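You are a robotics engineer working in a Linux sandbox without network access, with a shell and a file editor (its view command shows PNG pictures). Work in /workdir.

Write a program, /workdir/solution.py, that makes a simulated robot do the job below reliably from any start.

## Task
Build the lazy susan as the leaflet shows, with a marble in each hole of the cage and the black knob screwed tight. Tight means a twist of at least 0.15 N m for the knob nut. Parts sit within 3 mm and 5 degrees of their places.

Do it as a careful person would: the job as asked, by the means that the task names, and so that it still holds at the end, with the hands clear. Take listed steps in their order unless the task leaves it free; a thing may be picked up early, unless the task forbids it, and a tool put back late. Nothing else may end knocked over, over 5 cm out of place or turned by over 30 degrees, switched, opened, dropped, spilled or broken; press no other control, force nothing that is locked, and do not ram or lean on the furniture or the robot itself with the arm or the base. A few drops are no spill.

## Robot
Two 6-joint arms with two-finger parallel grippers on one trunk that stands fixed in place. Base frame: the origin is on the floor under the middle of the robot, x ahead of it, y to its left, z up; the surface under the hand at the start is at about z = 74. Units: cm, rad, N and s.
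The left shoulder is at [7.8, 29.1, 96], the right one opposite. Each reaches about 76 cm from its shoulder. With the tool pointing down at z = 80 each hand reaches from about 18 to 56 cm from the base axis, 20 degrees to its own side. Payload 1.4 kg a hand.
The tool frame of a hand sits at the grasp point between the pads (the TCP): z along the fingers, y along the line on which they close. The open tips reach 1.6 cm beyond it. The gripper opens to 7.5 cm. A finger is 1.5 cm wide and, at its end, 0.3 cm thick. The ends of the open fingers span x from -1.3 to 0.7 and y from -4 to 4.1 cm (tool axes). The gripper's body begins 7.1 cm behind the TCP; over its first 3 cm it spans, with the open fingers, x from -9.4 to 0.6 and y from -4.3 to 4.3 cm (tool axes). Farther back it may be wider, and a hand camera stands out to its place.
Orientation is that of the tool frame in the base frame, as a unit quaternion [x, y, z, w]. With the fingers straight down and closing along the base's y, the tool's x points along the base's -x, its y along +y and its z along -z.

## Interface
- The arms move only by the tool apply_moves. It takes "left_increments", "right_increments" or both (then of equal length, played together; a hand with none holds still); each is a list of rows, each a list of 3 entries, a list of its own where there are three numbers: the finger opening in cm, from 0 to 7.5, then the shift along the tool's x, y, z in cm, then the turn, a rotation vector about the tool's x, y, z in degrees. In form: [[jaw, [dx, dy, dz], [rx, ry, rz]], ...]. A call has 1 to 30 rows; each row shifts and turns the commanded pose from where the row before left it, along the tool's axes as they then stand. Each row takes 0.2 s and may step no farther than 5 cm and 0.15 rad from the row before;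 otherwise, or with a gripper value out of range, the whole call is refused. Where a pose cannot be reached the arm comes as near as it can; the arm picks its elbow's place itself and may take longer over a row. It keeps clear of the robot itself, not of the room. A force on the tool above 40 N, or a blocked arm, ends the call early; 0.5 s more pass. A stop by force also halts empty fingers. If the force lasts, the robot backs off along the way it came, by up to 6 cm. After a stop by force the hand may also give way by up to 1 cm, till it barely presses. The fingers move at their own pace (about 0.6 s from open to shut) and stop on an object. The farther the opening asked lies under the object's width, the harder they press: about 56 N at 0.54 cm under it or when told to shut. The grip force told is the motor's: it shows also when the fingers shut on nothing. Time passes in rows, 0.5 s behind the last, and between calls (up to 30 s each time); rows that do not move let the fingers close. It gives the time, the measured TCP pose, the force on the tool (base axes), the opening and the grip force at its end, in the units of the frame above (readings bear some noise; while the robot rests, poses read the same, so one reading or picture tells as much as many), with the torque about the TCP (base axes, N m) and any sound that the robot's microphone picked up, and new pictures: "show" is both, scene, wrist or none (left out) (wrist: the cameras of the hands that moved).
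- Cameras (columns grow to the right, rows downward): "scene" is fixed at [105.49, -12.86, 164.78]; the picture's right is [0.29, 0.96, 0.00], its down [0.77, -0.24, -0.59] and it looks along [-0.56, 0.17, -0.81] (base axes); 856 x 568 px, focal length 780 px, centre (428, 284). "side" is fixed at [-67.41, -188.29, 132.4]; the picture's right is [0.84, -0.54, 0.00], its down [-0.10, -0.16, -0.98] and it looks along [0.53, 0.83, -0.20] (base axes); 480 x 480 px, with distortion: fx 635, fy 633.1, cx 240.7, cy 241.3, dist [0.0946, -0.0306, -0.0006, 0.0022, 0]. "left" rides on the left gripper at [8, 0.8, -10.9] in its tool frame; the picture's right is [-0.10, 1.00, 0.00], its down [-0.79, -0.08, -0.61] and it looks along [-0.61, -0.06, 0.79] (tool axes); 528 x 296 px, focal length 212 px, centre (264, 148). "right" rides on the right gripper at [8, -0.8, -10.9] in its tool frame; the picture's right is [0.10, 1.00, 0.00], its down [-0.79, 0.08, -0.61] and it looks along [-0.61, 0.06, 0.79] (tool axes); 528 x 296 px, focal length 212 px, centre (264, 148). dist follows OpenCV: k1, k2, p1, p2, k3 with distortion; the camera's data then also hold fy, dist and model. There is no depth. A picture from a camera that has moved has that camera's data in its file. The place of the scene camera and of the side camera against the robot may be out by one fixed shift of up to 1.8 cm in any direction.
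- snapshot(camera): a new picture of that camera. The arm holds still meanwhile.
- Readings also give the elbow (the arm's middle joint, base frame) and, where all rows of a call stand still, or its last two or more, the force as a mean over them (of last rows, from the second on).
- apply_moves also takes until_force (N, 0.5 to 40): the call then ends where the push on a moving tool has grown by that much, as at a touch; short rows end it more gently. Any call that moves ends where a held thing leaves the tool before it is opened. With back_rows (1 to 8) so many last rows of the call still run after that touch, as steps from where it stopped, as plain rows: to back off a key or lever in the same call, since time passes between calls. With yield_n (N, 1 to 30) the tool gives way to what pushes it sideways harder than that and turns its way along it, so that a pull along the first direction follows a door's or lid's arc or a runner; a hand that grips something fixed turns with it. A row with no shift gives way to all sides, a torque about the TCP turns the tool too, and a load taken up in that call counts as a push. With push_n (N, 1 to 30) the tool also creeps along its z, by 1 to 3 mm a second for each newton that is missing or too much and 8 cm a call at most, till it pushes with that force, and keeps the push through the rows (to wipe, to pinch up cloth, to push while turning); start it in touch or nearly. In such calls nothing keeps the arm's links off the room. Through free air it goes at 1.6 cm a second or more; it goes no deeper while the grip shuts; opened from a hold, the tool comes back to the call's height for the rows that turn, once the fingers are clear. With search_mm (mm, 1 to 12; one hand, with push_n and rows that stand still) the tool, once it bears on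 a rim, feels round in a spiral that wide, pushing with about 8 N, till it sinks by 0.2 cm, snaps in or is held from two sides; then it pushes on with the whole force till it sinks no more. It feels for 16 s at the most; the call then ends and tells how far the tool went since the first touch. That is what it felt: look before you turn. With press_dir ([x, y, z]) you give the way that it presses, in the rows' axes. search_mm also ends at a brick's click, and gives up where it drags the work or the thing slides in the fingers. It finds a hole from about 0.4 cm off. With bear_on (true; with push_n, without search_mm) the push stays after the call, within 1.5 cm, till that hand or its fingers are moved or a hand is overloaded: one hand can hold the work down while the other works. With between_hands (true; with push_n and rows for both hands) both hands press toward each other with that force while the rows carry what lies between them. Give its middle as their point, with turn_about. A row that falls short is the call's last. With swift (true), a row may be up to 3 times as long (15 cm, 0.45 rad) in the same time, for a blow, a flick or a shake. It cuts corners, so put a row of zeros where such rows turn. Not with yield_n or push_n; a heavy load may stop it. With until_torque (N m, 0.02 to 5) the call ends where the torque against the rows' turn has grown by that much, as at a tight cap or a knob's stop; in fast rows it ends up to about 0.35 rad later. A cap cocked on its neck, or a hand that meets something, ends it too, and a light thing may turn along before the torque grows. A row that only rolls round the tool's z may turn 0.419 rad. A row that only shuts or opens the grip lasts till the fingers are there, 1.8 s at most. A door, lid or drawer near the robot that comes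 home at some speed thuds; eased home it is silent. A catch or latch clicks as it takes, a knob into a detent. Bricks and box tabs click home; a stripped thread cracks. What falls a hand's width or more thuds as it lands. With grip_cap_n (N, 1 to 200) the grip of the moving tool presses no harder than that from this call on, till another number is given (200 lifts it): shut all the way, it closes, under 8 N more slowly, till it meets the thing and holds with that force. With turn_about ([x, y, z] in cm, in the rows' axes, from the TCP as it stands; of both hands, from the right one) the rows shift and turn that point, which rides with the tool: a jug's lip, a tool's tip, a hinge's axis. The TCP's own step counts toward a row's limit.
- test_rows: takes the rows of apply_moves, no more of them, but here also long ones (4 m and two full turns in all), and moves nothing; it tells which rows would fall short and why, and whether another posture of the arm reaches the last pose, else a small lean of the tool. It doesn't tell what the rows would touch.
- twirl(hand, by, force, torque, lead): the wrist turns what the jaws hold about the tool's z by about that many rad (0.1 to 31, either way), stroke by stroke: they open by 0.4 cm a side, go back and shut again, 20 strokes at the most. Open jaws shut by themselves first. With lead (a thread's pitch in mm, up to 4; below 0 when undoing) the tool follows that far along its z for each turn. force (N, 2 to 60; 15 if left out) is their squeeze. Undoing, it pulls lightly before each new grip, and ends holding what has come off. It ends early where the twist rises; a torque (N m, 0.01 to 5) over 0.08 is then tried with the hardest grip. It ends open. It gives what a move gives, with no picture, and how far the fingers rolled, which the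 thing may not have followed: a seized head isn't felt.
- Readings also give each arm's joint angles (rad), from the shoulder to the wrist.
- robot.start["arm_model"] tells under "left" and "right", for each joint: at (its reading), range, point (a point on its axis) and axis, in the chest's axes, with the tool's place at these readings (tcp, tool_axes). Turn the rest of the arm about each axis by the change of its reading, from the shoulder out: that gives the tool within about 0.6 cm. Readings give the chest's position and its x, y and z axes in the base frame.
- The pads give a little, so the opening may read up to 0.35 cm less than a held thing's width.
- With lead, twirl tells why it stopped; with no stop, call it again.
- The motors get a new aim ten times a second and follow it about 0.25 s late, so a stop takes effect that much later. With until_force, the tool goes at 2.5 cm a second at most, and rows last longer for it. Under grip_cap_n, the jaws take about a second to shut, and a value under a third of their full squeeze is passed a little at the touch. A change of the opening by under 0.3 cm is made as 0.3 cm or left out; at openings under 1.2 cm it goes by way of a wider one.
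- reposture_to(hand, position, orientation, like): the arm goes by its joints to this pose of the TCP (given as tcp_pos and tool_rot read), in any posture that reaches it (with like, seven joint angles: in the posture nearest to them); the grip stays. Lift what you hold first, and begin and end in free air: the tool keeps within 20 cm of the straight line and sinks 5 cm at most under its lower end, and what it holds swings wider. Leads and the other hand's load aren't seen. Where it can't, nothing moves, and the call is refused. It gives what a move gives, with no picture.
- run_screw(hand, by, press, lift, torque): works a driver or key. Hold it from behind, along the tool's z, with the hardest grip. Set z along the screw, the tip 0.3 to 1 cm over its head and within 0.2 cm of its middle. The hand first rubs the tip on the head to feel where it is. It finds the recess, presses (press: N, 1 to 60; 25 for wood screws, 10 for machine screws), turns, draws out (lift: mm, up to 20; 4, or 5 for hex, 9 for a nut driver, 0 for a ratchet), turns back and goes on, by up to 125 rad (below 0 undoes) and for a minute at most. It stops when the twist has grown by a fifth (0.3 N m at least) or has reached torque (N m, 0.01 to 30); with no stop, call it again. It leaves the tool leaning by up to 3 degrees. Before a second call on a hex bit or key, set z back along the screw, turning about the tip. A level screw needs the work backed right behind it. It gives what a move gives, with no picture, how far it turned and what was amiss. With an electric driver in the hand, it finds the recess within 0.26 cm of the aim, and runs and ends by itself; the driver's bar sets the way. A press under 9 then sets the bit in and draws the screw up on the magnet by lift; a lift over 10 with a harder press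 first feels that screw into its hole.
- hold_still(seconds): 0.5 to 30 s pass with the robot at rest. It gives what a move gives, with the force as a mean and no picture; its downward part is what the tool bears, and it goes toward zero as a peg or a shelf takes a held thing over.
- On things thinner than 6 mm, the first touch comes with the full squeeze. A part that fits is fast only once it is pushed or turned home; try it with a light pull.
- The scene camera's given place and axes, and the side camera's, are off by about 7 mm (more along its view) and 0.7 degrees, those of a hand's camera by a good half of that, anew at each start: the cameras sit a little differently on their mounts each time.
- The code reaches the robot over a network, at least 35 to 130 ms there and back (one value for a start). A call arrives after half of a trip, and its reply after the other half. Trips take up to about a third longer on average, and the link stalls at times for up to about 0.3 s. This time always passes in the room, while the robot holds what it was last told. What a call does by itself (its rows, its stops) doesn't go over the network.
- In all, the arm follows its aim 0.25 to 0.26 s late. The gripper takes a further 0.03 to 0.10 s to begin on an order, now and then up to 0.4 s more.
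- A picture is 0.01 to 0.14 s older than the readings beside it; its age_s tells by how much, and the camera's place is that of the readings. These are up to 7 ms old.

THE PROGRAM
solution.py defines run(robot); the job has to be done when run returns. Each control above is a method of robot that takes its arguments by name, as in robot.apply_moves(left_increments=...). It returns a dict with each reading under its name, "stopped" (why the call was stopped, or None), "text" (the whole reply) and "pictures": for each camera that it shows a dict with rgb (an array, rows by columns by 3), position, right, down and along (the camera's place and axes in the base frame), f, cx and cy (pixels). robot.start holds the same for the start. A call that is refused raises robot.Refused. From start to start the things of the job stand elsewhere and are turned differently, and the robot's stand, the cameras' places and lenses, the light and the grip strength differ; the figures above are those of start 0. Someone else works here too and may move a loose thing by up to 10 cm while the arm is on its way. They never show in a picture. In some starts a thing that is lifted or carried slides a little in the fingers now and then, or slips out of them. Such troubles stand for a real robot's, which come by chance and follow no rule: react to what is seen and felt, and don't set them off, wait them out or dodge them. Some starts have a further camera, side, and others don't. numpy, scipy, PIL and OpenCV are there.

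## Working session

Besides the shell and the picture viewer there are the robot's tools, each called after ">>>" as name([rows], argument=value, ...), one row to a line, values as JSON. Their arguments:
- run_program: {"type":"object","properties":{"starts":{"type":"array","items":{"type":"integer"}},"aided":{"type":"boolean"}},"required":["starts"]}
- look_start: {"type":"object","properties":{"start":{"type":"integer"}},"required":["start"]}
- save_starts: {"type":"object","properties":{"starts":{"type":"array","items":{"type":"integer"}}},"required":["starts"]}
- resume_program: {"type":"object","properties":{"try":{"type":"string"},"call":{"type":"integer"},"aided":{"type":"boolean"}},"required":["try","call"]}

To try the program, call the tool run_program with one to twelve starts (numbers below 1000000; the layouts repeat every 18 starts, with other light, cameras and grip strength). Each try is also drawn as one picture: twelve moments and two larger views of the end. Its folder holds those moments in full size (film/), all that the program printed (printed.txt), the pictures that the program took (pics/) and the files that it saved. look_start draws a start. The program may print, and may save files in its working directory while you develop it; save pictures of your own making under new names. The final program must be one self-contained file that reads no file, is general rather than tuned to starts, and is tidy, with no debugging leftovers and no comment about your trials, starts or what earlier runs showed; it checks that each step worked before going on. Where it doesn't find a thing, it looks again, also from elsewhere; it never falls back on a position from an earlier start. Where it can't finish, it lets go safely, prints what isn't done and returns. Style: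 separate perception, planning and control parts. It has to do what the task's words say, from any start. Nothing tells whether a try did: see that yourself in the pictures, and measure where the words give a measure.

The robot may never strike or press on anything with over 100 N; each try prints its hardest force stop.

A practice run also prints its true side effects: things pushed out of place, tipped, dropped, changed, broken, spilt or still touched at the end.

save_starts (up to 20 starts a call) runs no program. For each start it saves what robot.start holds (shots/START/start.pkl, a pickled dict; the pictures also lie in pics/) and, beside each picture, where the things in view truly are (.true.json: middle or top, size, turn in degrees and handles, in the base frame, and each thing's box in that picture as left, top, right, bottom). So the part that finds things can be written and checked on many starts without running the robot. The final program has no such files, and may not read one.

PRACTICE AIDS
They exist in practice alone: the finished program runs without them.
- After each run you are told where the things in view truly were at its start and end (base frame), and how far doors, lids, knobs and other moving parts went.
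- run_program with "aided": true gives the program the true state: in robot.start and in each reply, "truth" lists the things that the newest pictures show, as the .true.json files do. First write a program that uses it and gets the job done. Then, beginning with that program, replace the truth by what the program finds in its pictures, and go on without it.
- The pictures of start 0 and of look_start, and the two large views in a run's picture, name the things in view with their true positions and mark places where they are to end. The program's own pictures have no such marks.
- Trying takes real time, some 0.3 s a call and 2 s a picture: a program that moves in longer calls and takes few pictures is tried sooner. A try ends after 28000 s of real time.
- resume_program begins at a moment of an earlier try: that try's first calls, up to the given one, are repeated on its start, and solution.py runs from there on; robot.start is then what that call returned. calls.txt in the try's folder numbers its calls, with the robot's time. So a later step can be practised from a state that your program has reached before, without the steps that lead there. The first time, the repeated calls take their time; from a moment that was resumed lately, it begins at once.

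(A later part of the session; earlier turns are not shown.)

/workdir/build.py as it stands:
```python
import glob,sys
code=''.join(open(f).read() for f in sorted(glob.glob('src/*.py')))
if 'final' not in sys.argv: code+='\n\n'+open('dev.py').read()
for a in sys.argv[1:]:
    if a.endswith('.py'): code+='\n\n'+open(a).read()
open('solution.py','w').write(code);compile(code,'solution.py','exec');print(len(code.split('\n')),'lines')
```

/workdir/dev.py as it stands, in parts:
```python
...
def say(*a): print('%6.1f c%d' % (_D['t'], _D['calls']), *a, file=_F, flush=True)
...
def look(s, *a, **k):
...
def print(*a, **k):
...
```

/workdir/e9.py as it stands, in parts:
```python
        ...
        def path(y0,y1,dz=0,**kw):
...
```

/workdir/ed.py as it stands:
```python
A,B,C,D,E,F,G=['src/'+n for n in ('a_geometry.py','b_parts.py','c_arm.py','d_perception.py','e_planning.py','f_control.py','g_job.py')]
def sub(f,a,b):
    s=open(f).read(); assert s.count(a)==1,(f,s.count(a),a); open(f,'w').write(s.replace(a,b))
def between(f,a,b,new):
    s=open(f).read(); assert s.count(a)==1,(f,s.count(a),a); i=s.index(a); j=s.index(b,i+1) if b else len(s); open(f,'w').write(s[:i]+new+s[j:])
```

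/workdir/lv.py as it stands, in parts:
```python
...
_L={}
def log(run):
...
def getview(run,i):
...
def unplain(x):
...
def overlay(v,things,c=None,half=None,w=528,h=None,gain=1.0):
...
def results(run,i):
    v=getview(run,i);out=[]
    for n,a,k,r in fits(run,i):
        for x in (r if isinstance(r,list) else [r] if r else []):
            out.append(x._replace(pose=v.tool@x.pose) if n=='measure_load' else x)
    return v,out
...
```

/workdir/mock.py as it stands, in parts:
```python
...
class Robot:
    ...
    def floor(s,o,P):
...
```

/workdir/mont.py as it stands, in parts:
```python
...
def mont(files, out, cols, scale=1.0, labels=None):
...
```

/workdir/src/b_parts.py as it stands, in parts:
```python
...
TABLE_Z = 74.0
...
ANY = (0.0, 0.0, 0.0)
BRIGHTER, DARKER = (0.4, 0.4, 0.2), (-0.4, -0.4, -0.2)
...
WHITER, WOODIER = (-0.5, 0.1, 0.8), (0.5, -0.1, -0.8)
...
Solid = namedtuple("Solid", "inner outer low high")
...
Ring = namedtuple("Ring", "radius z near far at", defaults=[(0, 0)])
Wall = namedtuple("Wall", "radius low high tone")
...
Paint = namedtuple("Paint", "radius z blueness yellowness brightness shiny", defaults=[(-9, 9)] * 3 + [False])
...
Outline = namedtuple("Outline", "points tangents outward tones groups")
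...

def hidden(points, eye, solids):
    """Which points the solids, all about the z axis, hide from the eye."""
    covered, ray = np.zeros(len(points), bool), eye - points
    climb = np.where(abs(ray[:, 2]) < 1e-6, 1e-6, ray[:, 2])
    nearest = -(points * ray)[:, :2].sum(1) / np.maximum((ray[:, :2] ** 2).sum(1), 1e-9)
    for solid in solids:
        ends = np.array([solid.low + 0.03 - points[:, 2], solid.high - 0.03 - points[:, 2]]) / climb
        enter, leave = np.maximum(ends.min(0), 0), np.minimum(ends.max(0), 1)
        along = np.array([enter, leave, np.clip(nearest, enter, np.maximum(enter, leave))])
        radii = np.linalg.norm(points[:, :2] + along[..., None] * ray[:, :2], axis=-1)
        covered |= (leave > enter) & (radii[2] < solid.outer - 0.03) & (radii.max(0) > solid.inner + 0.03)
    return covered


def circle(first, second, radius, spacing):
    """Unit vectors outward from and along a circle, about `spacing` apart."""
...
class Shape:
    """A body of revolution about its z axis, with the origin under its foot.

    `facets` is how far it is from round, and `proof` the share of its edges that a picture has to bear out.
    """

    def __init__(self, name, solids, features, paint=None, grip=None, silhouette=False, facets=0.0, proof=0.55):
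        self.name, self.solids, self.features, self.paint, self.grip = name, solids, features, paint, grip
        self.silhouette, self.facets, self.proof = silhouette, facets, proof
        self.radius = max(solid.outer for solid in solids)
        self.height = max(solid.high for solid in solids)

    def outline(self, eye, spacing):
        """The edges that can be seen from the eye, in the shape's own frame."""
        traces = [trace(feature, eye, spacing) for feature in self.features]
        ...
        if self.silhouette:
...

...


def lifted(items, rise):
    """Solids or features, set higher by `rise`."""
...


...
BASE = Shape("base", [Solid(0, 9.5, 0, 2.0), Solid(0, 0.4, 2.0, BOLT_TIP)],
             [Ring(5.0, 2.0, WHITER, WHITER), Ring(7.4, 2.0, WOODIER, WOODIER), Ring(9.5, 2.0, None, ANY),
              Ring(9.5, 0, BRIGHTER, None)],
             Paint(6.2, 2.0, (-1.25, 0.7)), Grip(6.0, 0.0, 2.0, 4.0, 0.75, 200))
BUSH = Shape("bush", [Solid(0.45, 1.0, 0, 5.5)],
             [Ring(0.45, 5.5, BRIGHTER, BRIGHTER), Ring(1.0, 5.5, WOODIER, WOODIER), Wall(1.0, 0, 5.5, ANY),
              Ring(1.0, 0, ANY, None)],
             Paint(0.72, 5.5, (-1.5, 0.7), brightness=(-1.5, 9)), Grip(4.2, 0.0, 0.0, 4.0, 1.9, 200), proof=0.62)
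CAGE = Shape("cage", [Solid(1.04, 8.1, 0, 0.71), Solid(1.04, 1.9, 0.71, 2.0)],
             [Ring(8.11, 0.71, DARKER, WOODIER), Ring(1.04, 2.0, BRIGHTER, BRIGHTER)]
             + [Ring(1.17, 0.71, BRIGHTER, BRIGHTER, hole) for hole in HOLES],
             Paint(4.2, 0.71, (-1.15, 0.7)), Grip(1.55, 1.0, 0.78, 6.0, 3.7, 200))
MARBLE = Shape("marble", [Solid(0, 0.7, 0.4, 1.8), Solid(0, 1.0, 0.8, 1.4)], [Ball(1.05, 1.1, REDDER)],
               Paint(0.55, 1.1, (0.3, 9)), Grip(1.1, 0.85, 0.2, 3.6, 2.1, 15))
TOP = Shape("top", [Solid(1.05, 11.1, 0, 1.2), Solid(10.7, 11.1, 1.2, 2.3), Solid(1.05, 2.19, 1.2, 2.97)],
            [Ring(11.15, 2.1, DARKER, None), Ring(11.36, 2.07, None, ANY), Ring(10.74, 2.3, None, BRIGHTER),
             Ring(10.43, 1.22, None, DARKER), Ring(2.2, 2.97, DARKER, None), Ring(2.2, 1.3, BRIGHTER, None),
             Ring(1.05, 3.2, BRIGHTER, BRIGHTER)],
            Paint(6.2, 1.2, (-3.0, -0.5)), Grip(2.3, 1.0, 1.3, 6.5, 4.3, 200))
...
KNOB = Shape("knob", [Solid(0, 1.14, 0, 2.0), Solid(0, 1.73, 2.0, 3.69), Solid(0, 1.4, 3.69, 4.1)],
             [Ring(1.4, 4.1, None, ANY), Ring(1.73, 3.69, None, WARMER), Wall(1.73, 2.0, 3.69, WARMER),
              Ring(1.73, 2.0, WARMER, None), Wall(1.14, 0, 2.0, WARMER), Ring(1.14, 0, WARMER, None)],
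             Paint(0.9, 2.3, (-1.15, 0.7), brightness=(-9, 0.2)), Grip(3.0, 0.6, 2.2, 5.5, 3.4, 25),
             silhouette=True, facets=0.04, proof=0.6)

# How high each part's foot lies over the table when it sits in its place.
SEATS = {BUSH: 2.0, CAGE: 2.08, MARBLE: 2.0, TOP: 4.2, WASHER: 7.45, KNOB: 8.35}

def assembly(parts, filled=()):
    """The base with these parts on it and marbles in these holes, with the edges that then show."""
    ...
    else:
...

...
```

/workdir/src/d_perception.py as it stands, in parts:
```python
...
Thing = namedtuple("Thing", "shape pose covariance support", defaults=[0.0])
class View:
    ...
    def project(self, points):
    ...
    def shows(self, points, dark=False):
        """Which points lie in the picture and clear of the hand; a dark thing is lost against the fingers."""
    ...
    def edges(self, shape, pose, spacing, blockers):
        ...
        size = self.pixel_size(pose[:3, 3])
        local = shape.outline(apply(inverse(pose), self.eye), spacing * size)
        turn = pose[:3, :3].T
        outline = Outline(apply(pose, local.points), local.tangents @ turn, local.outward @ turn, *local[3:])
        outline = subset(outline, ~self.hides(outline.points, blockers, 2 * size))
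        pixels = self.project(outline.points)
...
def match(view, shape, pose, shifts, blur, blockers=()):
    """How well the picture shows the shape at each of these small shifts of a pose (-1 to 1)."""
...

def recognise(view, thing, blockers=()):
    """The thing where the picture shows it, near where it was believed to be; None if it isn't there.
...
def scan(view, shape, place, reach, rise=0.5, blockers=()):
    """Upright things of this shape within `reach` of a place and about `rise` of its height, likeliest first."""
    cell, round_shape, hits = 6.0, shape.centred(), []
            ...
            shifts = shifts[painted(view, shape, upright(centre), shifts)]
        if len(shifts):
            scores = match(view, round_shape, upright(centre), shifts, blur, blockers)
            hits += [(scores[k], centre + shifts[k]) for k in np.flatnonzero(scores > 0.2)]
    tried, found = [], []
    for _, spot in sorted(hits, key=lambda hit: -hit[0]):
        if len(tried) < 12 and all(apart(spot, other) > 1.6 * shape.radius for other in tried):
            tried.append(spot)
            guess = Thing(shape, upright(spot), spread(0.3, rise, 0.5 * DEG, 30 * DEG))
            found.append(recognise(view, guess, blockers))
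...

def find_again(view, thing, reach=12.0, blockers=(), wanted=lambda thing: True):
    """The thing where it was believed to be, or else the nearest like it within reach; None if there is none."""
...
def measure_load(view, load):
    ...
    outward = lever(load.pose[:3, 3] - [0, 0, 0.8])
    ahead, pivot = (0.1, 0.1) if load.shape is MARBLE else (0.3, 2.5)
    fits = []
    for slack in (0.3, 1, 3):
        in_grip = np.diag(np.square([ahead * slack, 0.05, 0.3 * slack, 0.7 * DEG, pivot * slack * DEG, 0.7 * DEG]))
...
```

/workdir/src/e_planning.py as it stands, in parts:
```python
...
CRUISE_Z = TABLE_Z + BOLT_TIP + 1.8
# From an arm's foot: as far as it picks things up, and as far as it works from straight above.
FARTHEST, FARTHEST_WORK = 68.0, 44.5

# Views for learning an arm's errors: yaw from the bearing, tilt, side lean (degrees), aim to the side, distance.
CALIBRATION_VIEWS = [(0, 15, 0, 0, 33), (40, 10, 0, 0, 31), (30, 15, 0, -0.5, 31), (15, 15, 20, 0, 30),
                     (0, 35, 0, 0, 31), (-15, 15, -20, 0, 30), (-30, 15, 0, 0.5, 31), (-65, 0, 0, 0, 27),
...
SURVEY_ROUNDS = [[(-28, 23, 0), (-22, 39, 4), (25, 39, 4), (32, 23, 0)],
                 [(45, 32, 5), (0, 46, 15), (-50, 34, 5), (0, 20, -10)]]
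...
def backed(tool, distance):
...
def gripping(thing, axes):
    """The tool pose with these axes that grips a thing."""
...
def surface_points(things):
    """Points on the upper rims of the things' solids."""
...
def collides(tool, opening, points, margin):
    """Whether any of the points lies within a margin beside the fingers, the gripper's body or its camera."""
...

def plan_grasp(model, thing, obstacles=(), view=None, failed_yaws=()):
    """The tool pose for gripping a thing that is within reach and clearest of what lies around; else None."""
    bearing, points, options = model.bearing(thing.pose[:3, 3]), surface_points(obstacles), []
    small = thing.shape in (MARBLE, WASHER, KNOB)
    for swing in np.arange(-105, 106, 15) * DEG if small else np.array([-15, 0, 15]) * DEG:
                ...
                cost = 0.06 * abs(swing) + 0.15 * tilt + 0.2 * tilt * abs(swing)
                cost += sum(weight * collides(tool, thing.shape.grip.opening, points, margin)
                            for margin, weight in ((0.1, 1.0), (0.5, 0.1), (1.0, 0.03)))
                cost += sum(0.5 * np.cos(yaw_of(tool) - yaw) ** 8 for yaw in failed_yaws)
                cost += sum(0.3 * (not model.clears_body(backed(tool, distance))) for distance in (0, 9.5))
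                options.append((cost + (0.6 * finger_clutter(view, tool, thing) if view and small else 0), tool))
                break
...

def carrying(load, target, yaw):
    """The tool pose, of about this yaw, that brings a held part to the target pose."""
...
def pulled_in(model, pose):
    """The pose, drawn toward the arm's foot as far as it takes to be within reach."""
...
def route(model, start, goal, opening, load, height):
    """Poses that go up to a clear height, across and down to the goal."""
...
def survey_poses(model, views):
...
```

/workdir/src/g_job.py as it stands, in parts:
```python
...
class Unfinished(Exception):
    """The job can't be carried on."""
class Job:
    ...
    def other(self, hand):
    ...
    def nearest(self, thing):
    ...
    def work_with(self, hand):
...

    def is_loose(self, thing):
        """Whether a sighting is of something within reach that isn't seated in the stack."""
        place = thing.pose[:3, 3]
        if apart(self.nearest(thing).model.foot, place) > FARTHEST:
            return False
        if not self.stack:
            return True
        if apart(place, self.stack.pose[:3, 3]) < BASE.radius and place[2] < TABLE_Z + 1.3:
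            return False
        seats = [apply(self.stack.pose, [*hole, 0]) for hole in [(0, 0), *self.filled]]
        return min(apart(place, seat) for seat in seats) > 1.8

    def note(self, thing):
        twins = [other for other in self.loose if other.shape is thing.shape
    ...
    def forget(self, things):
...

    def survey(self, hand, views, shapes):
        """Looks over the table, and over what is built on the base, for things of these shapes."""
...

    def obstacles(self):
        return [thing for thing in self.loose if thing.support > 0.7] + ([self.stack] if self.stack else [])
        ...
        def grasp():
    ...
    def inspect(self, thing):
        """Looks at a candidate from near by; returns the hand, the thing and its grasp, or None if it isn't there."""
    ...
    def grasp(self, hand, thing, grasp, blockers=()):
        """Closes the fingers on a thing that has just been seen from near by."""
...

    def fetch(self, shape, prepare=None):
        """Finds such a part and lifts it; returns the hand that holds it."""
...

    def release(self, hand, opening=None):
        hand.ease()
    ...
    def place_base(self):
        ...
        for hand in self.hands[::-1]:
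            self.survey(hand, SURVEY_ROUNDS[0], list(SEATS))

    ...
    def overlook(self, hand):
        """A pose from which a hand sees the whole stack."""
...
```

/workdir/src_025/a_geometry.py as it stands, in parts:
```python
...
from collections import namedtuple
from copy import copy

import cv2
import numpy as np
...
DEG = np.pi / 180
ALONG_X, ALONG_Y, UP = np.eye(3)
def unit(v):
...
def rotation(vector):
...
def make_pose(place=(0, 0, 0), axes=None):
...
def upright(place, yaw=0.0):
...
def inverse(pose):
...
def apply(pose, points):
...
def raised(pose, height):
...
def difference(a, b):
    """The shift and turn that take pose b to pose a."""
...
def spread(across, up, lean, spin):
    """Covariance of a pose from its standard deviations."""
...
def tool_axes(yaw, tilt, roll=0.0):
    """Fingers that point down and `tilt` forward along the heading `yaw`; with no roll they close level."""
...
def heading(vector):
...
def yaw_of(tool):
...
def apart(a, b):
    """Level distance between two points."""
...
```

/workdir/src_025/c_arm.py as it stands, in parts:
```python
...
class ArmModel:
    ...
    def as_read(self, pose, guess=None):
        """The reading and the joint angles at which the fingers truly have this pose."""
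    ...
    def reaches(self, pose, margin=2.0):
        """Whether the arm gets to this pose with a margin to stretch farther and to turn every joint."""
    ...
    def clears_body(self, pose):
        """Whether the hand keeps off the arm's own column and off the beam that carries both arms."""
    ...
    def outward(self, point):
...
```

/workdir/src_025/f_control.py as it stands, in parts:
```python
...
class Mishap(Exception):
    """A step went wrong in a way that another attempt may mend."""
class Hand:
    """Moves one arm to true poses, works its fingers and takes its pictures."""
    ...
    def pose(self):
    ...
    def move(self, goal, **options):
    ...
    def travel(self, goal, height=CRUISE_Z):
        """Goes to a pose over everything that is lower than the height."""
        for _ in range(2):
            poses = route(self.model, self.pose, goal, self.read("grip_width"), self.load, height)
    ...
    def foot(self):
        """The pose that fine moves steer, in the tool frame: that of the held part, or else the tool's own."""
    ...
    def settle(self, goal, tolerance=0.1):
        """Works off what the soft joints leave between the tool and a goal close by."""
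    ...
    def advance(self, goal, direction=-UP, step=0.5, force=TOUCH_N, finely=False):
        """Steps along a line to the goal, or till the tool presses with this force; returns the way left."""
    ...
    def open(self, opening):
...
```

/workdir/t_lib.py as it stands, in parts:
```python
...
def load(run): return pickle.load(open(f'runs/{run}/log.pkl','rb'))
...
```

View /workdir/v/lv.png

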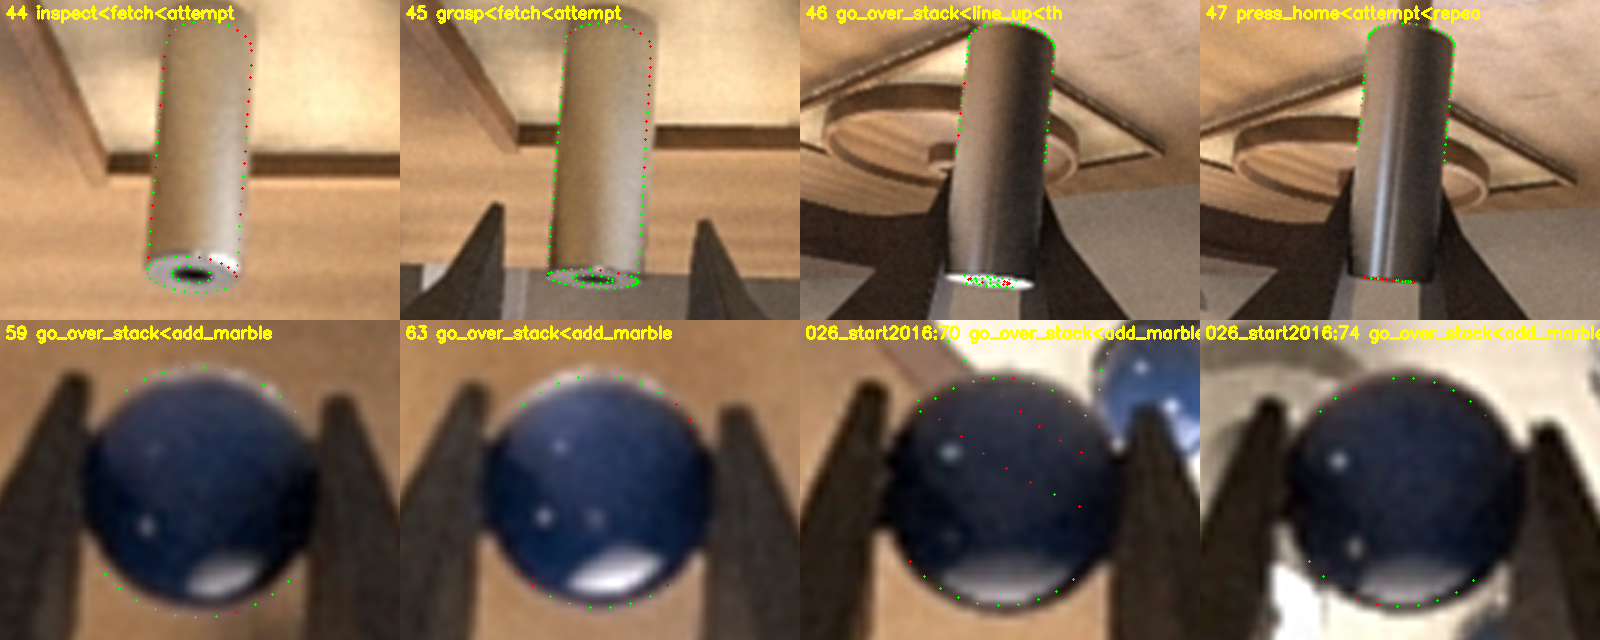

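```bash
cd /workdir && grep "scan bush" runs/028_start3028/say.txt | sed -E 's/ +/ /g' | cut -c1-120; cat > bd.py <<'E'
from lv import *
import os
for d in sorted(glob.glob('runs/02[6-8]*')):
    run=os.path.basename(d);L=log(run);out=[]
    for j,n,a,k,r in L['fits']:
        tag=L['views'][j]['tag']
        if n in('find_again','recognise') and a[0][1][1]=='bush' and tag.startswith(('inspect','grasp')) and r: out.append((j,a[0][2][:3,3],r[2][:3,3],r[4],r[3]))
        if n=='measure_load' and a[0][1][1]=='bush' and r and len(out)>=2:
            m=L['views'][j]['tool'][:3,:3]@difference(r[2],a[0][2])[:3];v=getview(run,out[1][0]);P=unplain(L['fits'][[f[0] for f in L['fits']].index(out[1][0])][2])[0]
            c=P.covariance.copy();s=unit(P.pose[:3,3]+2.7*UP-v.eye);c[:3,:3]+=np.outer(s,s)*.8**2
            w=recognise(v,P._replace(covariance=c))
            print(run[4:],'survey z %.1f'%out[0][1][2],'insp',out[0][2]-out[1][2],'%.2f'%out[0][3],'z %.2f'%out[1][2][2],'%.2f'%out[1][3],'load',np.array([m[:2]@unit(L['views'][j]['tool'][:2,2]),m[2]]),'wide',w.pose[:3,3]-out[1][2],'%.2f'%w.support);break
    _L.clear() if False else None
E
python bd.py
```

```text
 222.6 c110 FIT 42 scan bush [ 67.54 -42.39 74.38] sup 0.81 sd [0.23 0.16 0.2 ] 0.8s
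 222.6 c110 FIT 42 scan bush [ 94.82 -46.8 74.86] sup 0.79 sd [0.33 0.16 0.16] 0.8s
 222.6 c110 FIT 42 scan bush [ 93.15 -46.05 75.71] sup 0.72 sd [0.33 0.16 0.17] 0.8s
 230.3 c112 FIT 43 scan bush [ 69.46 -42.82 73.41] sup 0.94 sd [0.3 0.12 0.17] 0.8s
 230.3 c112 FIT 43 scan bush [ 67.64 -42.08 74.45] sup 0.91 sd [0.28 0.11 0.16] 0.8s
start2016 survey z 74.5 insp [ 0.17 -0.01 -0.12] 0.91 z 74.42 0.89 load [-0.01 -0.01] wide [-0.01  0.    0.  ] 0.90
start2017 survey z 74.4 insp [ 0.11  0.02 -0.06] 0.83 z 74.66 0.87 load [ 0.13 -0.02] wide [-0.  0.  0.] 0.87
start2018 survey z 74.5 insp [ 0.2  -0.02 -0.21] 0.87 z 74.82 0.71 load [ 0.11 -0.05] wide [-0.03  0.    0.01] 0.72
start2019 survey z 74.3 insp [ 0.42  0.03 -0.48] 0.88 z 74.72 0.93 load [ 0.06 -0.08] wide [-0.02 -0.    0.01] 0.93
start2020 survey z 74.5 insp [ 0.06  0.04 -0.11] 0.91 z 74.68 0.89 load [-0.02  0.03] wide [-0.01  0.    0.  ] 0.89
start2021 survey z 74.3 insp [ 0.13 -0.01 -0.12] 0.88 z 74.60 0.92 load [-0.02  0.01] wide [-0.01  0.    0.  ] 0.92
start2022 survey z 74.4 insp [ 0.24  0.04 -0.22] 0.96 z 74.46 0.92 load [ 0.06 -0.03] wide [-0.01  0.    0.  ] 0.92
start2023 survey z 74.4 insp [ 0.16  0.02 -0.05] 0.92 z 74.53 0.85 load [ 0.11 -0.03] wide [-0.02 -0.    0.01] 0.86
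start2027 survey z 74.6 insp [ 0.3  -0.03 -0.28] 0.93 z 74.77 0.90 load [ 0.17 -0.26] wide [-0.02  0.    0.01] 0.90
start2028 survey z 74.4 insp [ 0.1   0.06 -0.13] 0.93 z 74.68 0.86 load [-0.02  0.05] wide [-0.01  0.    0.  ] 0.86
start2029 survey z 74.5 insp [ 0.17  0.11 -0.18] 0.91 z 74.75 0.82 load [ 0.1  -0.01] wide [-0.01  0.    0.01] 0.82
start2030 survey z 74.5 insp [ 0.03 -0.19 -0.07] 0.91 z 74.70 0.89 load [0.05 0.01] wide [-0.  0.  0.] 0.88
start2028 survey z 74.4 insp [ 0.12  0.04 -0.15] 0.95 z 74.70 0.88 load [0.02 0.03] wide [-0.01  0.    0.  ] 0.89
start3006 survey z 74.5 insp [ 0.3  -0.01 -0.21] 0.92 z 74.51 0.83 load [ 0.11 -0.03] wide [-0.01  0.    0.01] 0.83
start3007 survey z 74.4 insp [ 0.12  0.05 -0.06] 0.88 z 74.67 0.94 load [0.07 0.06] wide [-0.  0.  0.] 0.94
start3008 survey z 74.5 insp [ 0.15 -0.04 -0.12] 0.83 z 74.61 0.80 load [-0.06  0.07] wide [ 0.02 -0.   -0.02] 0.77
start3009 survey z 74.4 insp [ 0.21  0.03 -0.19] 0.94 z 74.51 0.94 load [-0.03 -0.29] wide [-0.01  0.    0.  ] 0.94
start3010 survey z 74.5 insp [ 0.09  0.   -0.07] 0.93 z 74.65 0.84 load [0.08 0.02] wide [ 1.17 -0.16 -0.34] 0.76
start3011 survey z 74.4 insp [ 0.12 -0.04 -0.13] 0.90 z 74.70 0.86 load [-0.05 -0.02] wide [-0.  0.  0.] 0.86
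start3012 survey z 74.3 insp [ 0.39 -0.11 -0.33] 0.91 z 74.22 0.93 load [ 0.09 -0.03] wide [-0.02  0.    0.01] 0.93
start3013 survey z 74.3 insp [ 0.15  0.03 -0.16] 0.98 z 74.62 0.87 load [0.02 0.01] wide [-0.78  0.02  0.28] 0.81
start3014 survey z 74.3 insp [ 0.25  0.02 -0.21] 0.93 z 74.54 0.90 load [ 0.04 -0.05] wide [-0.01  0.    0.  ] 0.90
start3015 survey z 74.4 insp [ 0.17 -0.01 -0.14] 0.91 z 74.71 0.80 load [-0.03  0.06] wide [-0.01  0.    0.01] 0.80
start3016 survey z 74.5 insp [ 0.21 -0.03 -0.15] 0.92 z 74.69 0.85 load [0.01 0.04] wide [-0.01  0.    0.  ] 0.84
start2028 survey z 74.3 insp [ 0.13 -0.01 -0.1 ] 0.93 z 74.63 0.88 load [-0.06  0.03] wide [-0.01  0.    0.  ] 0.88
start3017 survey z 74.5 insp [ 0.1   0.06 -0.07] 0.91 z 74.72 0.86 load [-0.08  0.1 ] wide [-0.01  0.    0.  ] 0.86
start3018 survey z 74.5 insp [ 0.26 -0.07 -0.21] 0.94 z 74.47 0.91 load [ 0.09 -0.09] wide [-0.01  0.    0.01] 0.91
start3019 survey z 74.4 insp [ 0.17  0.01 -0.1 ] 0.93 z 74.50 0.87 load [-0.01  0.04] wide [ 1.3  -0.1  -0.43] 0.86
start3020 survey z 74.4 insp [ 0.11  0.02 -0.13] 0.91 z 74.68 0.93 load [-0.04  0.  ] wide [-0.01  0.    0.  ] 0.95
start3022 survey z 74.5 insp [-0.   -0.05 -0.  ] 0.85 z 74.65 0.82 load [ 0.15 -0.09] wide [-0. -0.  0.] 0.83
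start3023 survey z 74.4 insp [ 0.07  0.04 -0.12] 0.95 z 74.73 0.94 load [0.06 0.08] wide [-0.01  0.    0.01] 0.94
start3024 survey z 74.4 insp [ 0.13 -0.05 -0.1 ] 0.94 z 74.46 0.93 load [-0.06  0.04] wide [-0.01  0.    0.  ] 0.93
start3025 survey z 74.4 insp [ 0.13 -0.04 -0.12] 0.86 z 74.73 0.91 load [ 0.01 -0.02] wide [-0.  0.  0.] 0.91
start3026 survey z 74.8 insp [ 0.17  0.05 -0.15] 0.91 z 74.67 0.87 load [0.07 0.01] wide [-0.01  0.    0.  ] 0.87
start3028 survey z 73.4 insp [ 0.57 -0.07 -0.52] 0.82 z 74.42 0.86 load [-1.13  0.24] wide [-1.1   0.28  0.21] 0.94
```

```bash
cd /workdir && cat > r20.py <<'E'
from lv import *
import re
start=pickle.load(open('shots/14/start.pkl','rb'))
l=[l for l in open(glob.glob('runs/028_start3020/say.txt')[0]) if 'ERRORS right' in l][0]
g=[np.array(x.split(),float) for x in re.findall(r'\[(.*?)\]',l)]
class R: pass
R.start=start;h=Hand(R,'right');m=h.model
m.errors=np.r_[g[0]*DEG,g[1],g[2]*DEG,g[3],g[4]*DEG];m.origin=g[5]
for p in ([49.03,-45.35,74.57],[49.25,-45.62,74.51]):
    t=Thing(KNOB,upright(p),None);G=plan_grasp(m,t)
    print(G[:3,3],np.arccos(-G[2,2])/DEG,[m.reaches(backed(G,9.5),k) for k in(0,.5,1)])
    s=log('028_start3020')['views'][96]['tool']
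    for goal in (backed(G,9.5),pulled_in(m,backed(G,9.5))):
        j=log('028_start3020')['views'][96]['joints'];ok=[]
        for P in route(m,s,goal,5.5,None,CRUISE_Z):
            j2=m.as_read(P,j)[1];ok.append(int(j2 is not None));j=j if j2 is None else j2
        print(ok)
E
python r20.py
```

```text
[ 48.98 -45.33  78.35] 0.0 [np.False_, False, False]
[1, 1, 1, 1, 1, 1, 1, 1, 1, 1, 1, 1, 1, 1]
[1, 1, 1, 1, 1, 1, 1, 1, 1, 1, 1, 1, 1, 1]
[ 49.2  -45.6   78.29] 0.0 [False, False, False]
[1, 1, 1, 1, 1, 1, 1, 1, 1, 1, 1, 1, 1, 1]
[1, 1, 1, 1, 1, 1, 1, 1, 1, 1, 1, 1, 1, 1]
```

```bash
cd /workdir && python - <<'E'
from ed import *
sub(F,'''        """Goes to a pose over everything that is lower than the height."""
        for _ in range(2):''','''        """Goes to a pose, or as near as the arm reaches, over everything that is lower than the height."""
        goal = pulled_in(self.model, goal)
        for _ in range(2):''')
sub(D,'''    ahead, pivot = (0.1, 0.1) if load.shape is MARBLE else (0.3, 2.5)
    fits = []
    for slack in (0.3, 1, 3):''','''    ahead, pivot, slacks = (0.1, 0.1, (0.3, 1)) if load.shape is MARBLE else (0.3, 2.5, (0.3, 1, 3))
    fits = []
    for slack in slacks:''')
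E
cp -r src src_028; cat > fm.py <<'E'
from lv import *
start=pickle.load(open('shots/14/start.pkl','rb'))
class R: pass
R.start=start;m=Hand(R,'right').model
print(m.limits/DEG)
sw=np.arange(-180,181,15)
for z in (75.8,79.5):
  for tilt in (-55,-45,-35,0,35,45,55):
    print('z',z,'tilt',tilt)
    for d in (25,32,38,44,52,60,65):
        p=np.r_[m.foot[:2]+d*rotation(20*DEG*UP)[:2,0],z]
        s=''.join(('#' if m.clears_body(P) else 'b') if m.reaches(raised(P,2.5),1.0) else '.' for P in [make_pose(p,tool_axes((20+a)*DEG,tilt*DEG)) for a in sw])
        if s.strip('.'): print('  ',d,s)
E
python fm.py
```

```text
[[-148.  173.]
 [ -88.  118.]
 [   2.  175.]
 [ -88.   88.]
 [   2.  178.]
 [-118.  118.]]
z 75.8 tilt -55
   25 ...#######.....#######...
   32 ....####.........####....
   38 ....###...........###....
   44 ....###...........###....
   52 ....##.............##....
z 75.8 tilt -45
   25 ...###################...
   32 ....#####.......#####....
   38 ....####.........####....
   44 ....###...........###....
   52 ....##.............##....
   60 ....#...............#....
z 75.8 tilt -35
   25 ...###################...
   32 ....#######...#######....
   38 ....#####.......#####....
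   44 ....####.........####....
   52 ....##.............##....
z 75.8 tilt 0
   25 ....#################....
   32 ....#################....
   38 ....#################....
   44 ....#################....
   52 .....##...........##.....
z 75.8 tilt 35
   25 ......###bbbb######......
   32 ......#############......
   38 ......#############......
   44 ......#############......
   52 .......###########.......
   60 ..........#####..........
z 75.8 tilt 45
   25 .......##bb...####.......
   32 ......#############......
   38 ......#############......
   44 ......#############......
   52 .......###########.......
   60 .........#######.........
   65 ...........###...........
z 75.8 tilt 55
   25 .......##b.....###.......
   32 .......###########.......
   38 .......###########.......
   44 ......#############......
   52 .......###########.......
   60 ........#########........
   65 ..........#####..........
z 79.5 tilt -55
   25 ...######.......######...
   32 ....####.........####....
   38 ....###...........###....
   44 ....###...........###....
   52 ....##.............##....
z 79.5 tilt -45
   25 ...########...########...
   32 ....#####.......#####....
   38 ....####.........####....
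   44 ....###...........###....
   52 ....##.............##....
   60 ....#...............#....
z 79.5 tilt -35
   25 ...###################...
   32 ....######.....######....
   38 ....####.........####....
   44 ....###...........###....
   52 ....##.............##....
z 79.5 tilt 0
   25 ....#################....
   32 ....#################....
   38 ....#################....
   44 ....#################....
   52 .....#.............#.....
z 79.5 tilt 35
   25 ......###bbbb######......
   32 ......#############......
   38 ......#############......
   44 ......#############......
   52 .......###########.......
   60 ..........#####..........
z 79.5 tilt 45
   25 .......##bbbb#####.......
   32 ......#############......
   38 ......#############......
   44 ......#############......
   52 .......###########.......
   60 .........#######.........
   65 ...........###...........
z 79.5 tilt 55
   25 .......##bb...####.......
   32 .......###########.......
   38 .......###########.......
   44 ......#############......
   52 .......###########.......
   60 ........#########........
   65 ..........#####..........
```

```bash
cd /workdir && cat > z1.py <<'E'
from lv import *
L=log('028_start3021');ims=[]
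for i,e in enumerate(L['views']):
    if i<46 or e['side']!='right': continue
    v=getview('028_start3021',i);p=np.array([69.3,-54.3,76.1])
    if v.shows(p[None])[0] and (p-v.eye)@v.camera[:3,2]>5: ims.append(overlay(v,[],v.project(p),40,400));print(i,v.eye,np.linalg.norm(p-v.eye))
mont(ims,'v/lv.png',4,1,[str(i) for i in range(len(ims))])
E
python z1.py; cat ed.py
```

```text
48 [ 19.08 -37.65 105.22] 60.39893978674134
49 [ 34.21 -42.31 104.62] 46.78342033395406
60 [ 42.22 -30.65 102.93] 44.85932743302515
61 [ 22.02 -49.88 104.36] 55.262160101367485
68 [ 48.61 -32.15  90.45] 33.5324213125075
69 [ 42.19 -54.72  88.92] 29.98812151809624
A,B,C,D,E,F,G=['src/'+n for n in ('a_geometry.py','b_parts.py','c_arm.py','d_perception.py','e_planning.py','f_control.py','g_job.py')]
def sub(f,a,b):
    s=open(f).read(); assert s.count(a)==1,(f,s.count(a),a); open(f,'w').write(s.replace(a,b))
def between(f,a,b,new):
    s=open(f).read(); assert s.count(a)==1,(f,s.count(a),a); i=s.index(a); j=s.index(b,i+1) if b else len(s); open(f,'w').write(s[:i]+new+s[j:])
```

View /workdir/v/lv.png

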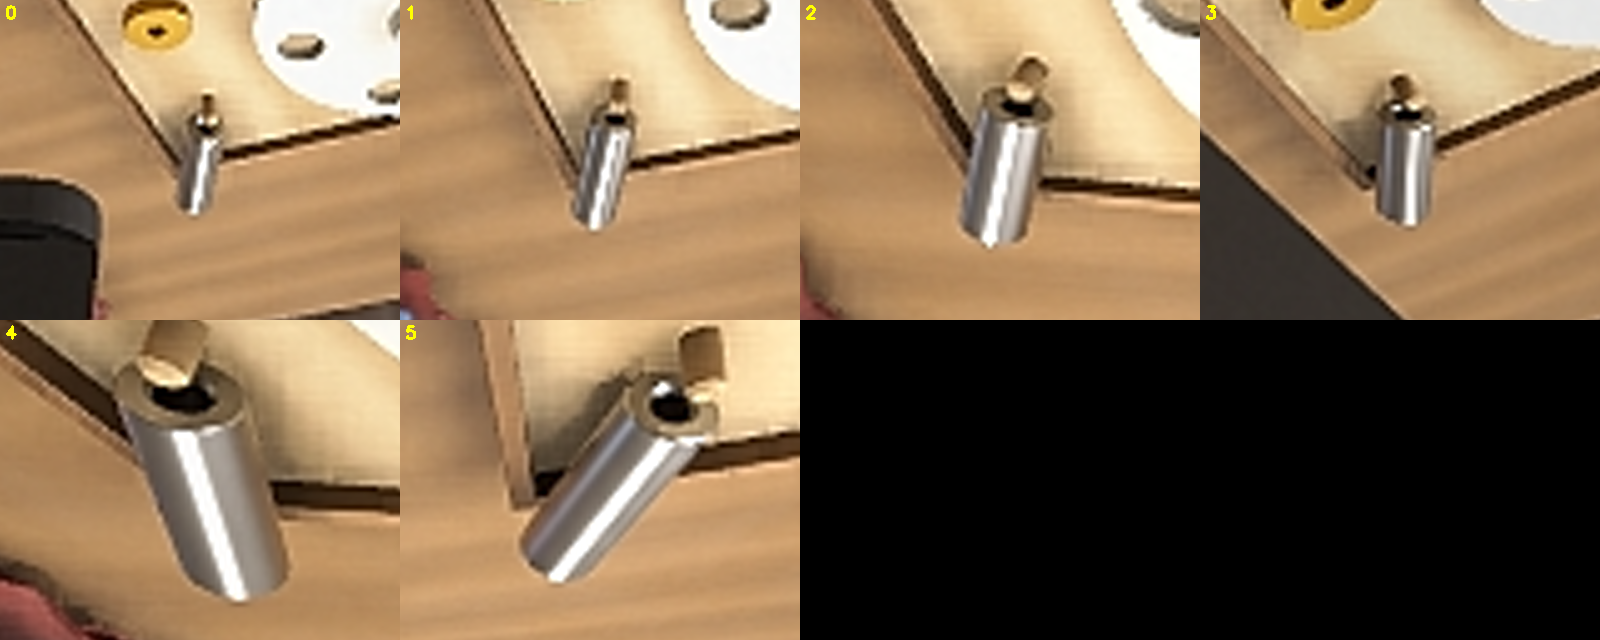

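```bash
cd /workdir && python - <<'E'
from ed import *
# ---- parts
sub(B,'''    `facets` is how far it is from round, and `proof` the share of its edges that a picture has to bear out.
    """

    def __init__''','''    `facets` is how far it is from round, and `proof` the share of its edges that a picture has to bear out.
    """

    spins = [0.0]

    def __init__''')
sub(B,'''def lifted(items, rise):''','''class Toppled(Shape):
    """A part that lies on its side or stands on its head, with the origin under the point where it is gripped.

    `tops` are the directions of the ends that may be its top, and `spins` its turns that look different.
    """

    MIDDLE = 2.8

    def __init__(self, part, tops, spins, paint, proof):
        self.part, self.tops, self.spins = part, np.array(tops), spins
        lean = np.arccos(tops[0][2])
        middle = np.interp(lean, [np.pi / 2, np.pi], [part.radius, part.height - self.MIDDLE])
        self.stance = make_pose(middle * UP, rotation([0, lean, 0])) @ make_pose(-self.MIDDLE * UP)
        grip = part.grip._replace(height=middle, depth=0.2, floor=0.2, opening=5.5)
        super().__init__(part.name, [Solid(0, self.MIDDLE, 0, 2 * middle)], part.features, paint, grip,
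                         part.silhouette, part.facets, proof)

    def outline(self, eye, spacing):
        return placed(self.part.outline(apply(inverse(self.stance), eye), spacing), self.stance)


def lifted(items, rise):''')
sub(B,'''def hidden(points, eye, solids):''','''def placed(outline, pose):
    turn = pose[:3, :3].T
    return Outline(apply(pose, outline.points), outline.tangents @ turn, outline.outward @ turn, *outline[3:])


def hidden(points, eye, solids):''')
sub(B,'''# How high each part's foot lies over the table when it sits in its place.''','''# On its side the bush mirrors the ceiling and not the wood, and either end may face the eye.
BUSH_ON_SIDE = Shape("bush", BUSH.solids,
                     [Wall(1.0, 0, 5.5, WOODIER), Ring(1.0, 0, ANY, ANY), Ring(1.0, 5.5, ANY, ANY),
                      Ring(0.45, 0, BRIGHTER, BRIGHTER), Ring(0.45, 5.5, BRIGHTER, BRIGHTER)], grip=BUSH.grip)
TOPPLED = {BUSH: [Toppled(BUSH_ON_SIDE, [ALONG_X, -ALONG_X], np.arange(0, 180, 15) * DEG,
                          Paint(0.4, 1.3, (-0.5, 0.7)), 0.7)],
           KNOB: [Toppled(KNOB, [ALONG_X], np.arange(0, 360, 30) * DEG, KNOB.paint._replace(z=1.7), 0.7),
                  Toppled(KNOB, [-UP], [0.0], KNOB.paint._replace(z=1.3), 0.7)]}

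# How high each part's foot lies over the table when it sits in its place.''')
# ---- perception
sub(D,'''        local = shape.outline(apply(inverse(pose), self.eye), spacing * size)
        turn = pose[:3, :3].T
        outline = Outline(apply(pose, local.points), local.tangents @ turn, local.outward @ turn, *local[3:])
''','''        outline = placed(shape.outline(apply(inverse(pose), self.eye), spacing * size), pose)
''')
sub(D,'''        if len(shifts):
            scores = match(view, round_shape, upright(centre), shifts, blur, blockers)
            hits += [(scores[k], centre + shifts[k]) for k in np.flatnonzero(scores > 0.2)]
    tried, found = [], []
    for _, spot in sorted(hits, key=lambda hit: -hit[0]):
        if len(tried) < 12 and all(apart(spot, other) > 1.6 * shape.radius for other in tried):
            tried.append(spot)
            guess = Thing(shape, upright(spot), spread(0.3, rise, 0.5 * DEG, 30 * DEG))''','''        for spin in shape.spins if len(shifts) else ():
            scores = match(view, round_shape, upright(centre, spin), shifts, blur, blockers)
            hits += [(scores[k], centre + shifts[k], spin) for k in np.flatnonzero(scores > 0.2)]
    tried, found = [], []
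    for _, spot, spin in sorted(hits, key=lambda hit: -hit[0]):
        if len(tried) < 12 and all(apart(spot, other) > 1.6 * shape.radius for other in tried):
            tried.append(spot)
            guess = Thing(shape, upright(spot, spin), spread(0.3, rise, 0.5 * DEG, 30 * DEG))''')
sub(D,'''"""Upright things of this shape within''','''"""Things of this shape within''')
# ---- planning
sub(E,'''def plan_grasp(model, thing, obstacles=(), view=None, failed_yaws=()):
    """The tool pose for gripping a thing that is within reach and clearest of what lies around; else None."""
    bearing, points, options = model.bearing(thing.pose[:3, 3]), surface_points(obstacles), []
''','''def crowding(model, tool, opening, points):
    """A cost for how near a tool pose comes to the points and to the robot's own body."""
    margins = ((0.1, 1.0), (0.5, 0.1), (1.0, 0.03))
    return (sum(weight * collides(tool, opening, points, margin) for margin, weight in margins)
            + sum(0.3 * (not model.clears_body(backed(tool, distance))) for distance in (0, 9.5)))


def plan_grasp(model, thing, obstacles=(), view=None, failed_yaws=()):
    """The tool pose for gripping a thing that is within reach and clearest of what lies around; else None."""
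    bearing, points, options = model.bearing(thing.pose[:3, 3]), surface_points(obstacles), []
    if isinstance(thing.shape, Toppled):
        return plan_slanted_grasp(model, thing, points)
''')
sub(E,'''                cost += sum(weight * collides(tool, thing.shape.grip.opening, points, margin)
                            for margin, weight in ((0.1, 1.0), (0.5, 0.1), (1.0, 0.03)))
                cost += sum(0.5 * np.cos(yaw_of(tool) - yaw) ** 8 for yaw in failed_yaws)
                cost += sum(0.3 * (not model.clears_body(backed(tool, distance))) for distance in (0, 9.5))
''','''                cost += crowding(model, tool, thing.shape.grip.opening, points)
                cost += sum(0.5 * np.cos(yaw_of(tool) - yaw) ** 8 for yaw in failed_yaws)
''')
sub(E,'''def carrying(load, target, yaw):''','''def cheapest_slanted(model, options, floor):
    """Of (cost, tool pose) pairs, the cheapest pose in reach whose body and camera keep well over the floor."""
    for _, tool in sorted(options, key=lambda option: option[0]):
        if apply(tool, HAND_ENDS)[:, 2].min() > floor + 1.5 and model.reaches(raised(tool, 2.5), 1.0):
            return tool
    return None


def top_toward(thing, direction):
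    """The direction of that top end of a toppled part which points the most this way."""
    return max(thing.shape.tops @ thing.pose[:3, :3].T, key=lambda top: top @ direction)


def plan_slanted_grasp(model, thing, points):
    """A grasp across a toppled part that comes from its top's side as far as it can, so as to stand it up."""
    options = []
    for yaw in model.bearing(thing.pose[:3, 3]) + np.arange(-120, 121, 6) * DEG:
        for tilt in np.arange(-32, 49, 8) * DEG:
            tool = gripping(thing, tool_axes(yaw, tilt))
            top = top_toward(thing, -tool[:3, 2])
            # The closing fingers turn a long part square to them.
            skew = abs(top @ tool[:3, 1])
            if skew < (0.8 if len(thing.shape.tops) > 1 else 0.3):
                cost = max(top @ tool[:3, 2], -0.6) + skew + 0.1 * abs(tilt)
                options.append((cost + crowding(model, tool, thing.shape.grip.opening, points), tool))
    return cheapest_slanted(model, options, thing.pose[2, 3])


def plan_set_down(model, load, deck, obstacles):
    """The tool pose that stands a toppled load on a deck round the bolt, or else lays it there to be stood next."""
    top, points, options = top_toward(load, -UP), surface_points(obstacles), []
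    middle, standing = apply(load.pose, load.shape.grip.height * UP), np.arctan2(-top[0], -top[2])
    for tilt in standing + np.array([0, -90, 90]) * DEG:
        height = Toppled.MIDDLE if tilt == standing else load.shape.part.radius
        for yaw in model.bearing(deck) + np.arange(-120, 121, 15) * DEG:
            axes = tool_axes(yaw, tilt)
            for way in circle(ALONG_X, ALONG_Y, 1, 1)[0]:
                tool = make_pose(deck + 6.2 * way + height * UP - axes @ middle, axes)
                cost = 0.2 * axes[:, 2] @ way - axes @ top @ (2 * UP + 0.3 * way - 0.6 * ALONG_X)
                options.append((cost + crowding(model, tool, load.shape.grip.opening, points), tool))
    return cheapest_slanted(model, options, TABLE_Z + 1)


def carrying(load, target, yaw):''')
sub(E,'''FARTHEST, FARTHEST_WORK = 68.0, 44.5
''','''FARTHEST, FARTHEST_WORK = 68.0, 44.5
# What comes lowest when a hand slants: the corner of the gripper's body, or the camera.
HAND_ENDS = [[-9.4, 0, -7.1], [9.5, 0, -10.5]]
''')
# ---- job
between(G,'    def is_loose(self, thing):','    def note(self, thing):','''    def is_loose(self, thing):
        """Whether a sighting is of something within reach and over the table that isn't seated in the stack."""
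        place = thing.pose[:3, 3]
        if apart(self.nearest(thing).model.foot, place) > FARTHEST:
            return False
        if not self.stack:
            return True
        on_base = apart(place, self.stack.pose[:3, 3]) < BASE.radius
        seats = [apply(self.stack.pose, [*hole, 0]) for hole in [(0, 0)] + self.filled * (thing.shape is MARBLE)]
        return place[2] > TABLE_Z + (1.3 if on_base else -0.5) and min(apart(place, seat) for seat in seats) > 1.8

''')
between(G,'    def survey(self, hand, views, shapes):','    def obstacles(self):','''    def deck(self):
        """The middle of the stack's uppermost flat face."""
        height = SEATS[TOP] + TOP.solids[0].high if TOP in self.parts else 2.4 if CAGE in self.parts else 2.0
        return apply(self.stack.pose, height * UP)

    def survey(self, hand, poses, shapes):
        """Looks over the table and over the stack's deck for things of these shapes."""
        self.work_with(hand).open(7.5)
        for pose in poses:
            hand.travel(pose)
            view, blockers = hand.look(), [self.stack] if self.stack else []
            for shape in shapes:
                place = view.eye * [1, 1, 0] + 18 * hand.model.outward(view.eye) + (TABLE_Z + 0.5) * UP
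                found = scan(view, shape, place, 42, blockers=blockers)
                if self.stack and shape.radius < 3:
                    found += scan(view, shape, self.deck(), 9)
                for thing in filter(self.is_loose, found):
                    self.note(thing)

    def candidates(self, part):
        """Yields the places where such a part may stand or lie, the likeliest first, and looks round for more."""
        shapes, hands = stances(part), (self.busy, self.other(self.busy))
        searches = [(hand, survey_poses(hand.model, views)) for views in SURVEY_ROUNDS for hand in hands]
        for search in [None, *searches]:
            if search:
                self.survey(*search, shapes)
            least = 0.0 if search is searches[-1] else 0.7
            while likely := [thing for thing in self.loose if thing.shape in shapes and thing.support > least]:
                best = max(likely, key=lambda thing: thing.support)
                self.forget([best])
                yield best

''')
sub(B,'''def assembly(parts, filled=()):''','''def stances(part):
    """The shapes that a loose part may show as."""
    return [part, *TOPPLED.get(part, [])]


def assembly(parts, filled=()):''')
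sub(G,'self.survey(hand, SURVEY_ROUNDS[0], list(SEATS))','self.survey(hand, survey_poses(hand.model, SURVEY_ROUNDS[0]), list(SEATS))')
between(G,'    def fetch(self, shape, prepare=None):','    def release(','''    def fetch(self, part, prepare=None):
        """Finds such a part and lifts it upright; returns the hand that holds it."""
        for thing in islice(self.candidates(part), 25):
            if prepare:
                prepare(thing)
            found = self.inspect(thing)
            if found:
                hand = found[0]
                self.grasp(*found)
                hand.move(raised(hand.pose, 2.5), step=0.6)
                if thing.shape is part:
                    return hand
                self.set_on_deck(hand)
                self.survey(hand, [self.overlook(hand)], stances(part))
        raise Unfinished(f"no {part.name} is to be found within reach")

    def set_on_deck(self, hand):
        """Turns a toppled part that the hand holds toward upright, and leaves it on the stack's deck."""
        pose = plan_set_down(hand.model, hand.load, self.deck(), self.obstacles())
        if pose is None:
            raise Mishap(f"there is no room to stand the {hand.load.shape.name} up")
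        hand.travel(make_pose(self.deck() + 12 * UP, hand.pose[:3, :3]))
        hand.travel(raised(pose, 2.5), CRUISE_Z + 1)
        hand.settle(raised(pose, 2), 0.3)
        hand.advance(raised(pose, -1.5), step=0.3, force=7)
        self.release(hand)

''')
sub(A,'from copy import copy\n','from copy import copy\nfrom itertools import islice\n')
E
python build.py final && cat > z2.py <<'E'
from lv import *
ims=[]
for i in (48,49,60,61,68,69):
    v=getview('028_start3021',i);t0=time.time()
    place=v.eye*[1,1,0]+18*unit((v.eye-[6,-30,0])*[1,1,0])+74.5*UP
    f=scan(v,TOPPLED[BUSH][0],place,42)
    print(i,'%.1fs'%(time.time()-t0),[(t.pose[:3,3],round(heading(t.pose[:3,0])/DEG),round(t.support,2)) for t in f])
    ims.append(overlay(v,f,v.project(np.array([69.3,-54.3,76.1])),40,400))
mont(ims,'v/lv.png',4,1,[str(i) for i in range(len(ims))])
E
python z2.py
```

```text
1824 lines
48 0.4s []
49 0.7s [(array([ 70.09, -54.4 ,  74.53]), 153, np.float64(0.82))]
60 1.1s [(array([ 70.3 , -55.14,  73.87]), 147, np.float64(0.73)), (array([ 88.9 , -17.26,  74.75]), 89, np.float64(0.73)), (array([ 89.88, -27.48,  74.39]), 77, np.float64(0.73))]
61 0.5s [(array([ 70.45, -54.01,  74.29]), 162, np.float64(0.79))]
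68 0.7s []
69 0.3s [(array([ 70.35, -53.86,  74.28]), 156, np.float64(0.76))]
```

```bash
cd /workdir && wc -l solution.py src/* && grep -n "Toppled\|stances" src/*.py | head -30
```

```text
  1823 solution.py
   110 src/a_geometry.py
   234 src/b_parts.py
   154 src/c_arm.py
   294 src/d_perception.py
   209 src/e_planning.py
   182 src/f_control.py
   640 src/g_job.py
  3646 total
src/b_parts.py:113:class Toppled(Shape):
src/b_parts.py:175:TOPPLED = {BUSH: [Toppled(BUSH_ON_SIDE, [ALONG_X, -ALONG_X], np.arange(0, 180, 15) * DEG,
src/b_parts.py:177:           KNOB: [Toppled(KNOB, [ALONG_X], np.arange(0, 360, 30) * DEG, KNOB.paint._replace(z=1.7), 0.7),
src/b_parts.py:178:                  Toppled(KNOB, [-UP], [0.0], KNOB.paint._replace(z=1.3), 0.7)]}
src/b_parts.py:184:def stances(part):
src/d_perception.py:190:    distances = np.einsum("ka,ab,kb->k", shifts, np.linalg.inv(covariance[:3, :3]), shifts)
src/d_perception.py:191:    shifts, distances = shifts[distances < 10], distances[distances < 10]
src/d_perception.py:192:    scores = match(view, shape, prior, shifts, blur, blockers) - 0.005 * distances
src/e_planning.py:81:    if isinstance(thing.shape, Toppled):
src/e_planning.py:130:        height = Toppled.MIDDLE if tilt == standing else load.shape.part.radius
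src/e_planning.py:202:        distances = np.array([apart(site, foot) for foot in feet])
src/e_planning.py:203:        return weights @ clutter + 0.1 * (np.maximum(distances - 39, 0) ** 2).sum()
src/g_job.py:130:        shapes, hands = stances(part), (self.busy, self.other(self.busy))
src/g_job.py:289:                self.survey(hand, [self.overlook(hand)], stances(part))
```

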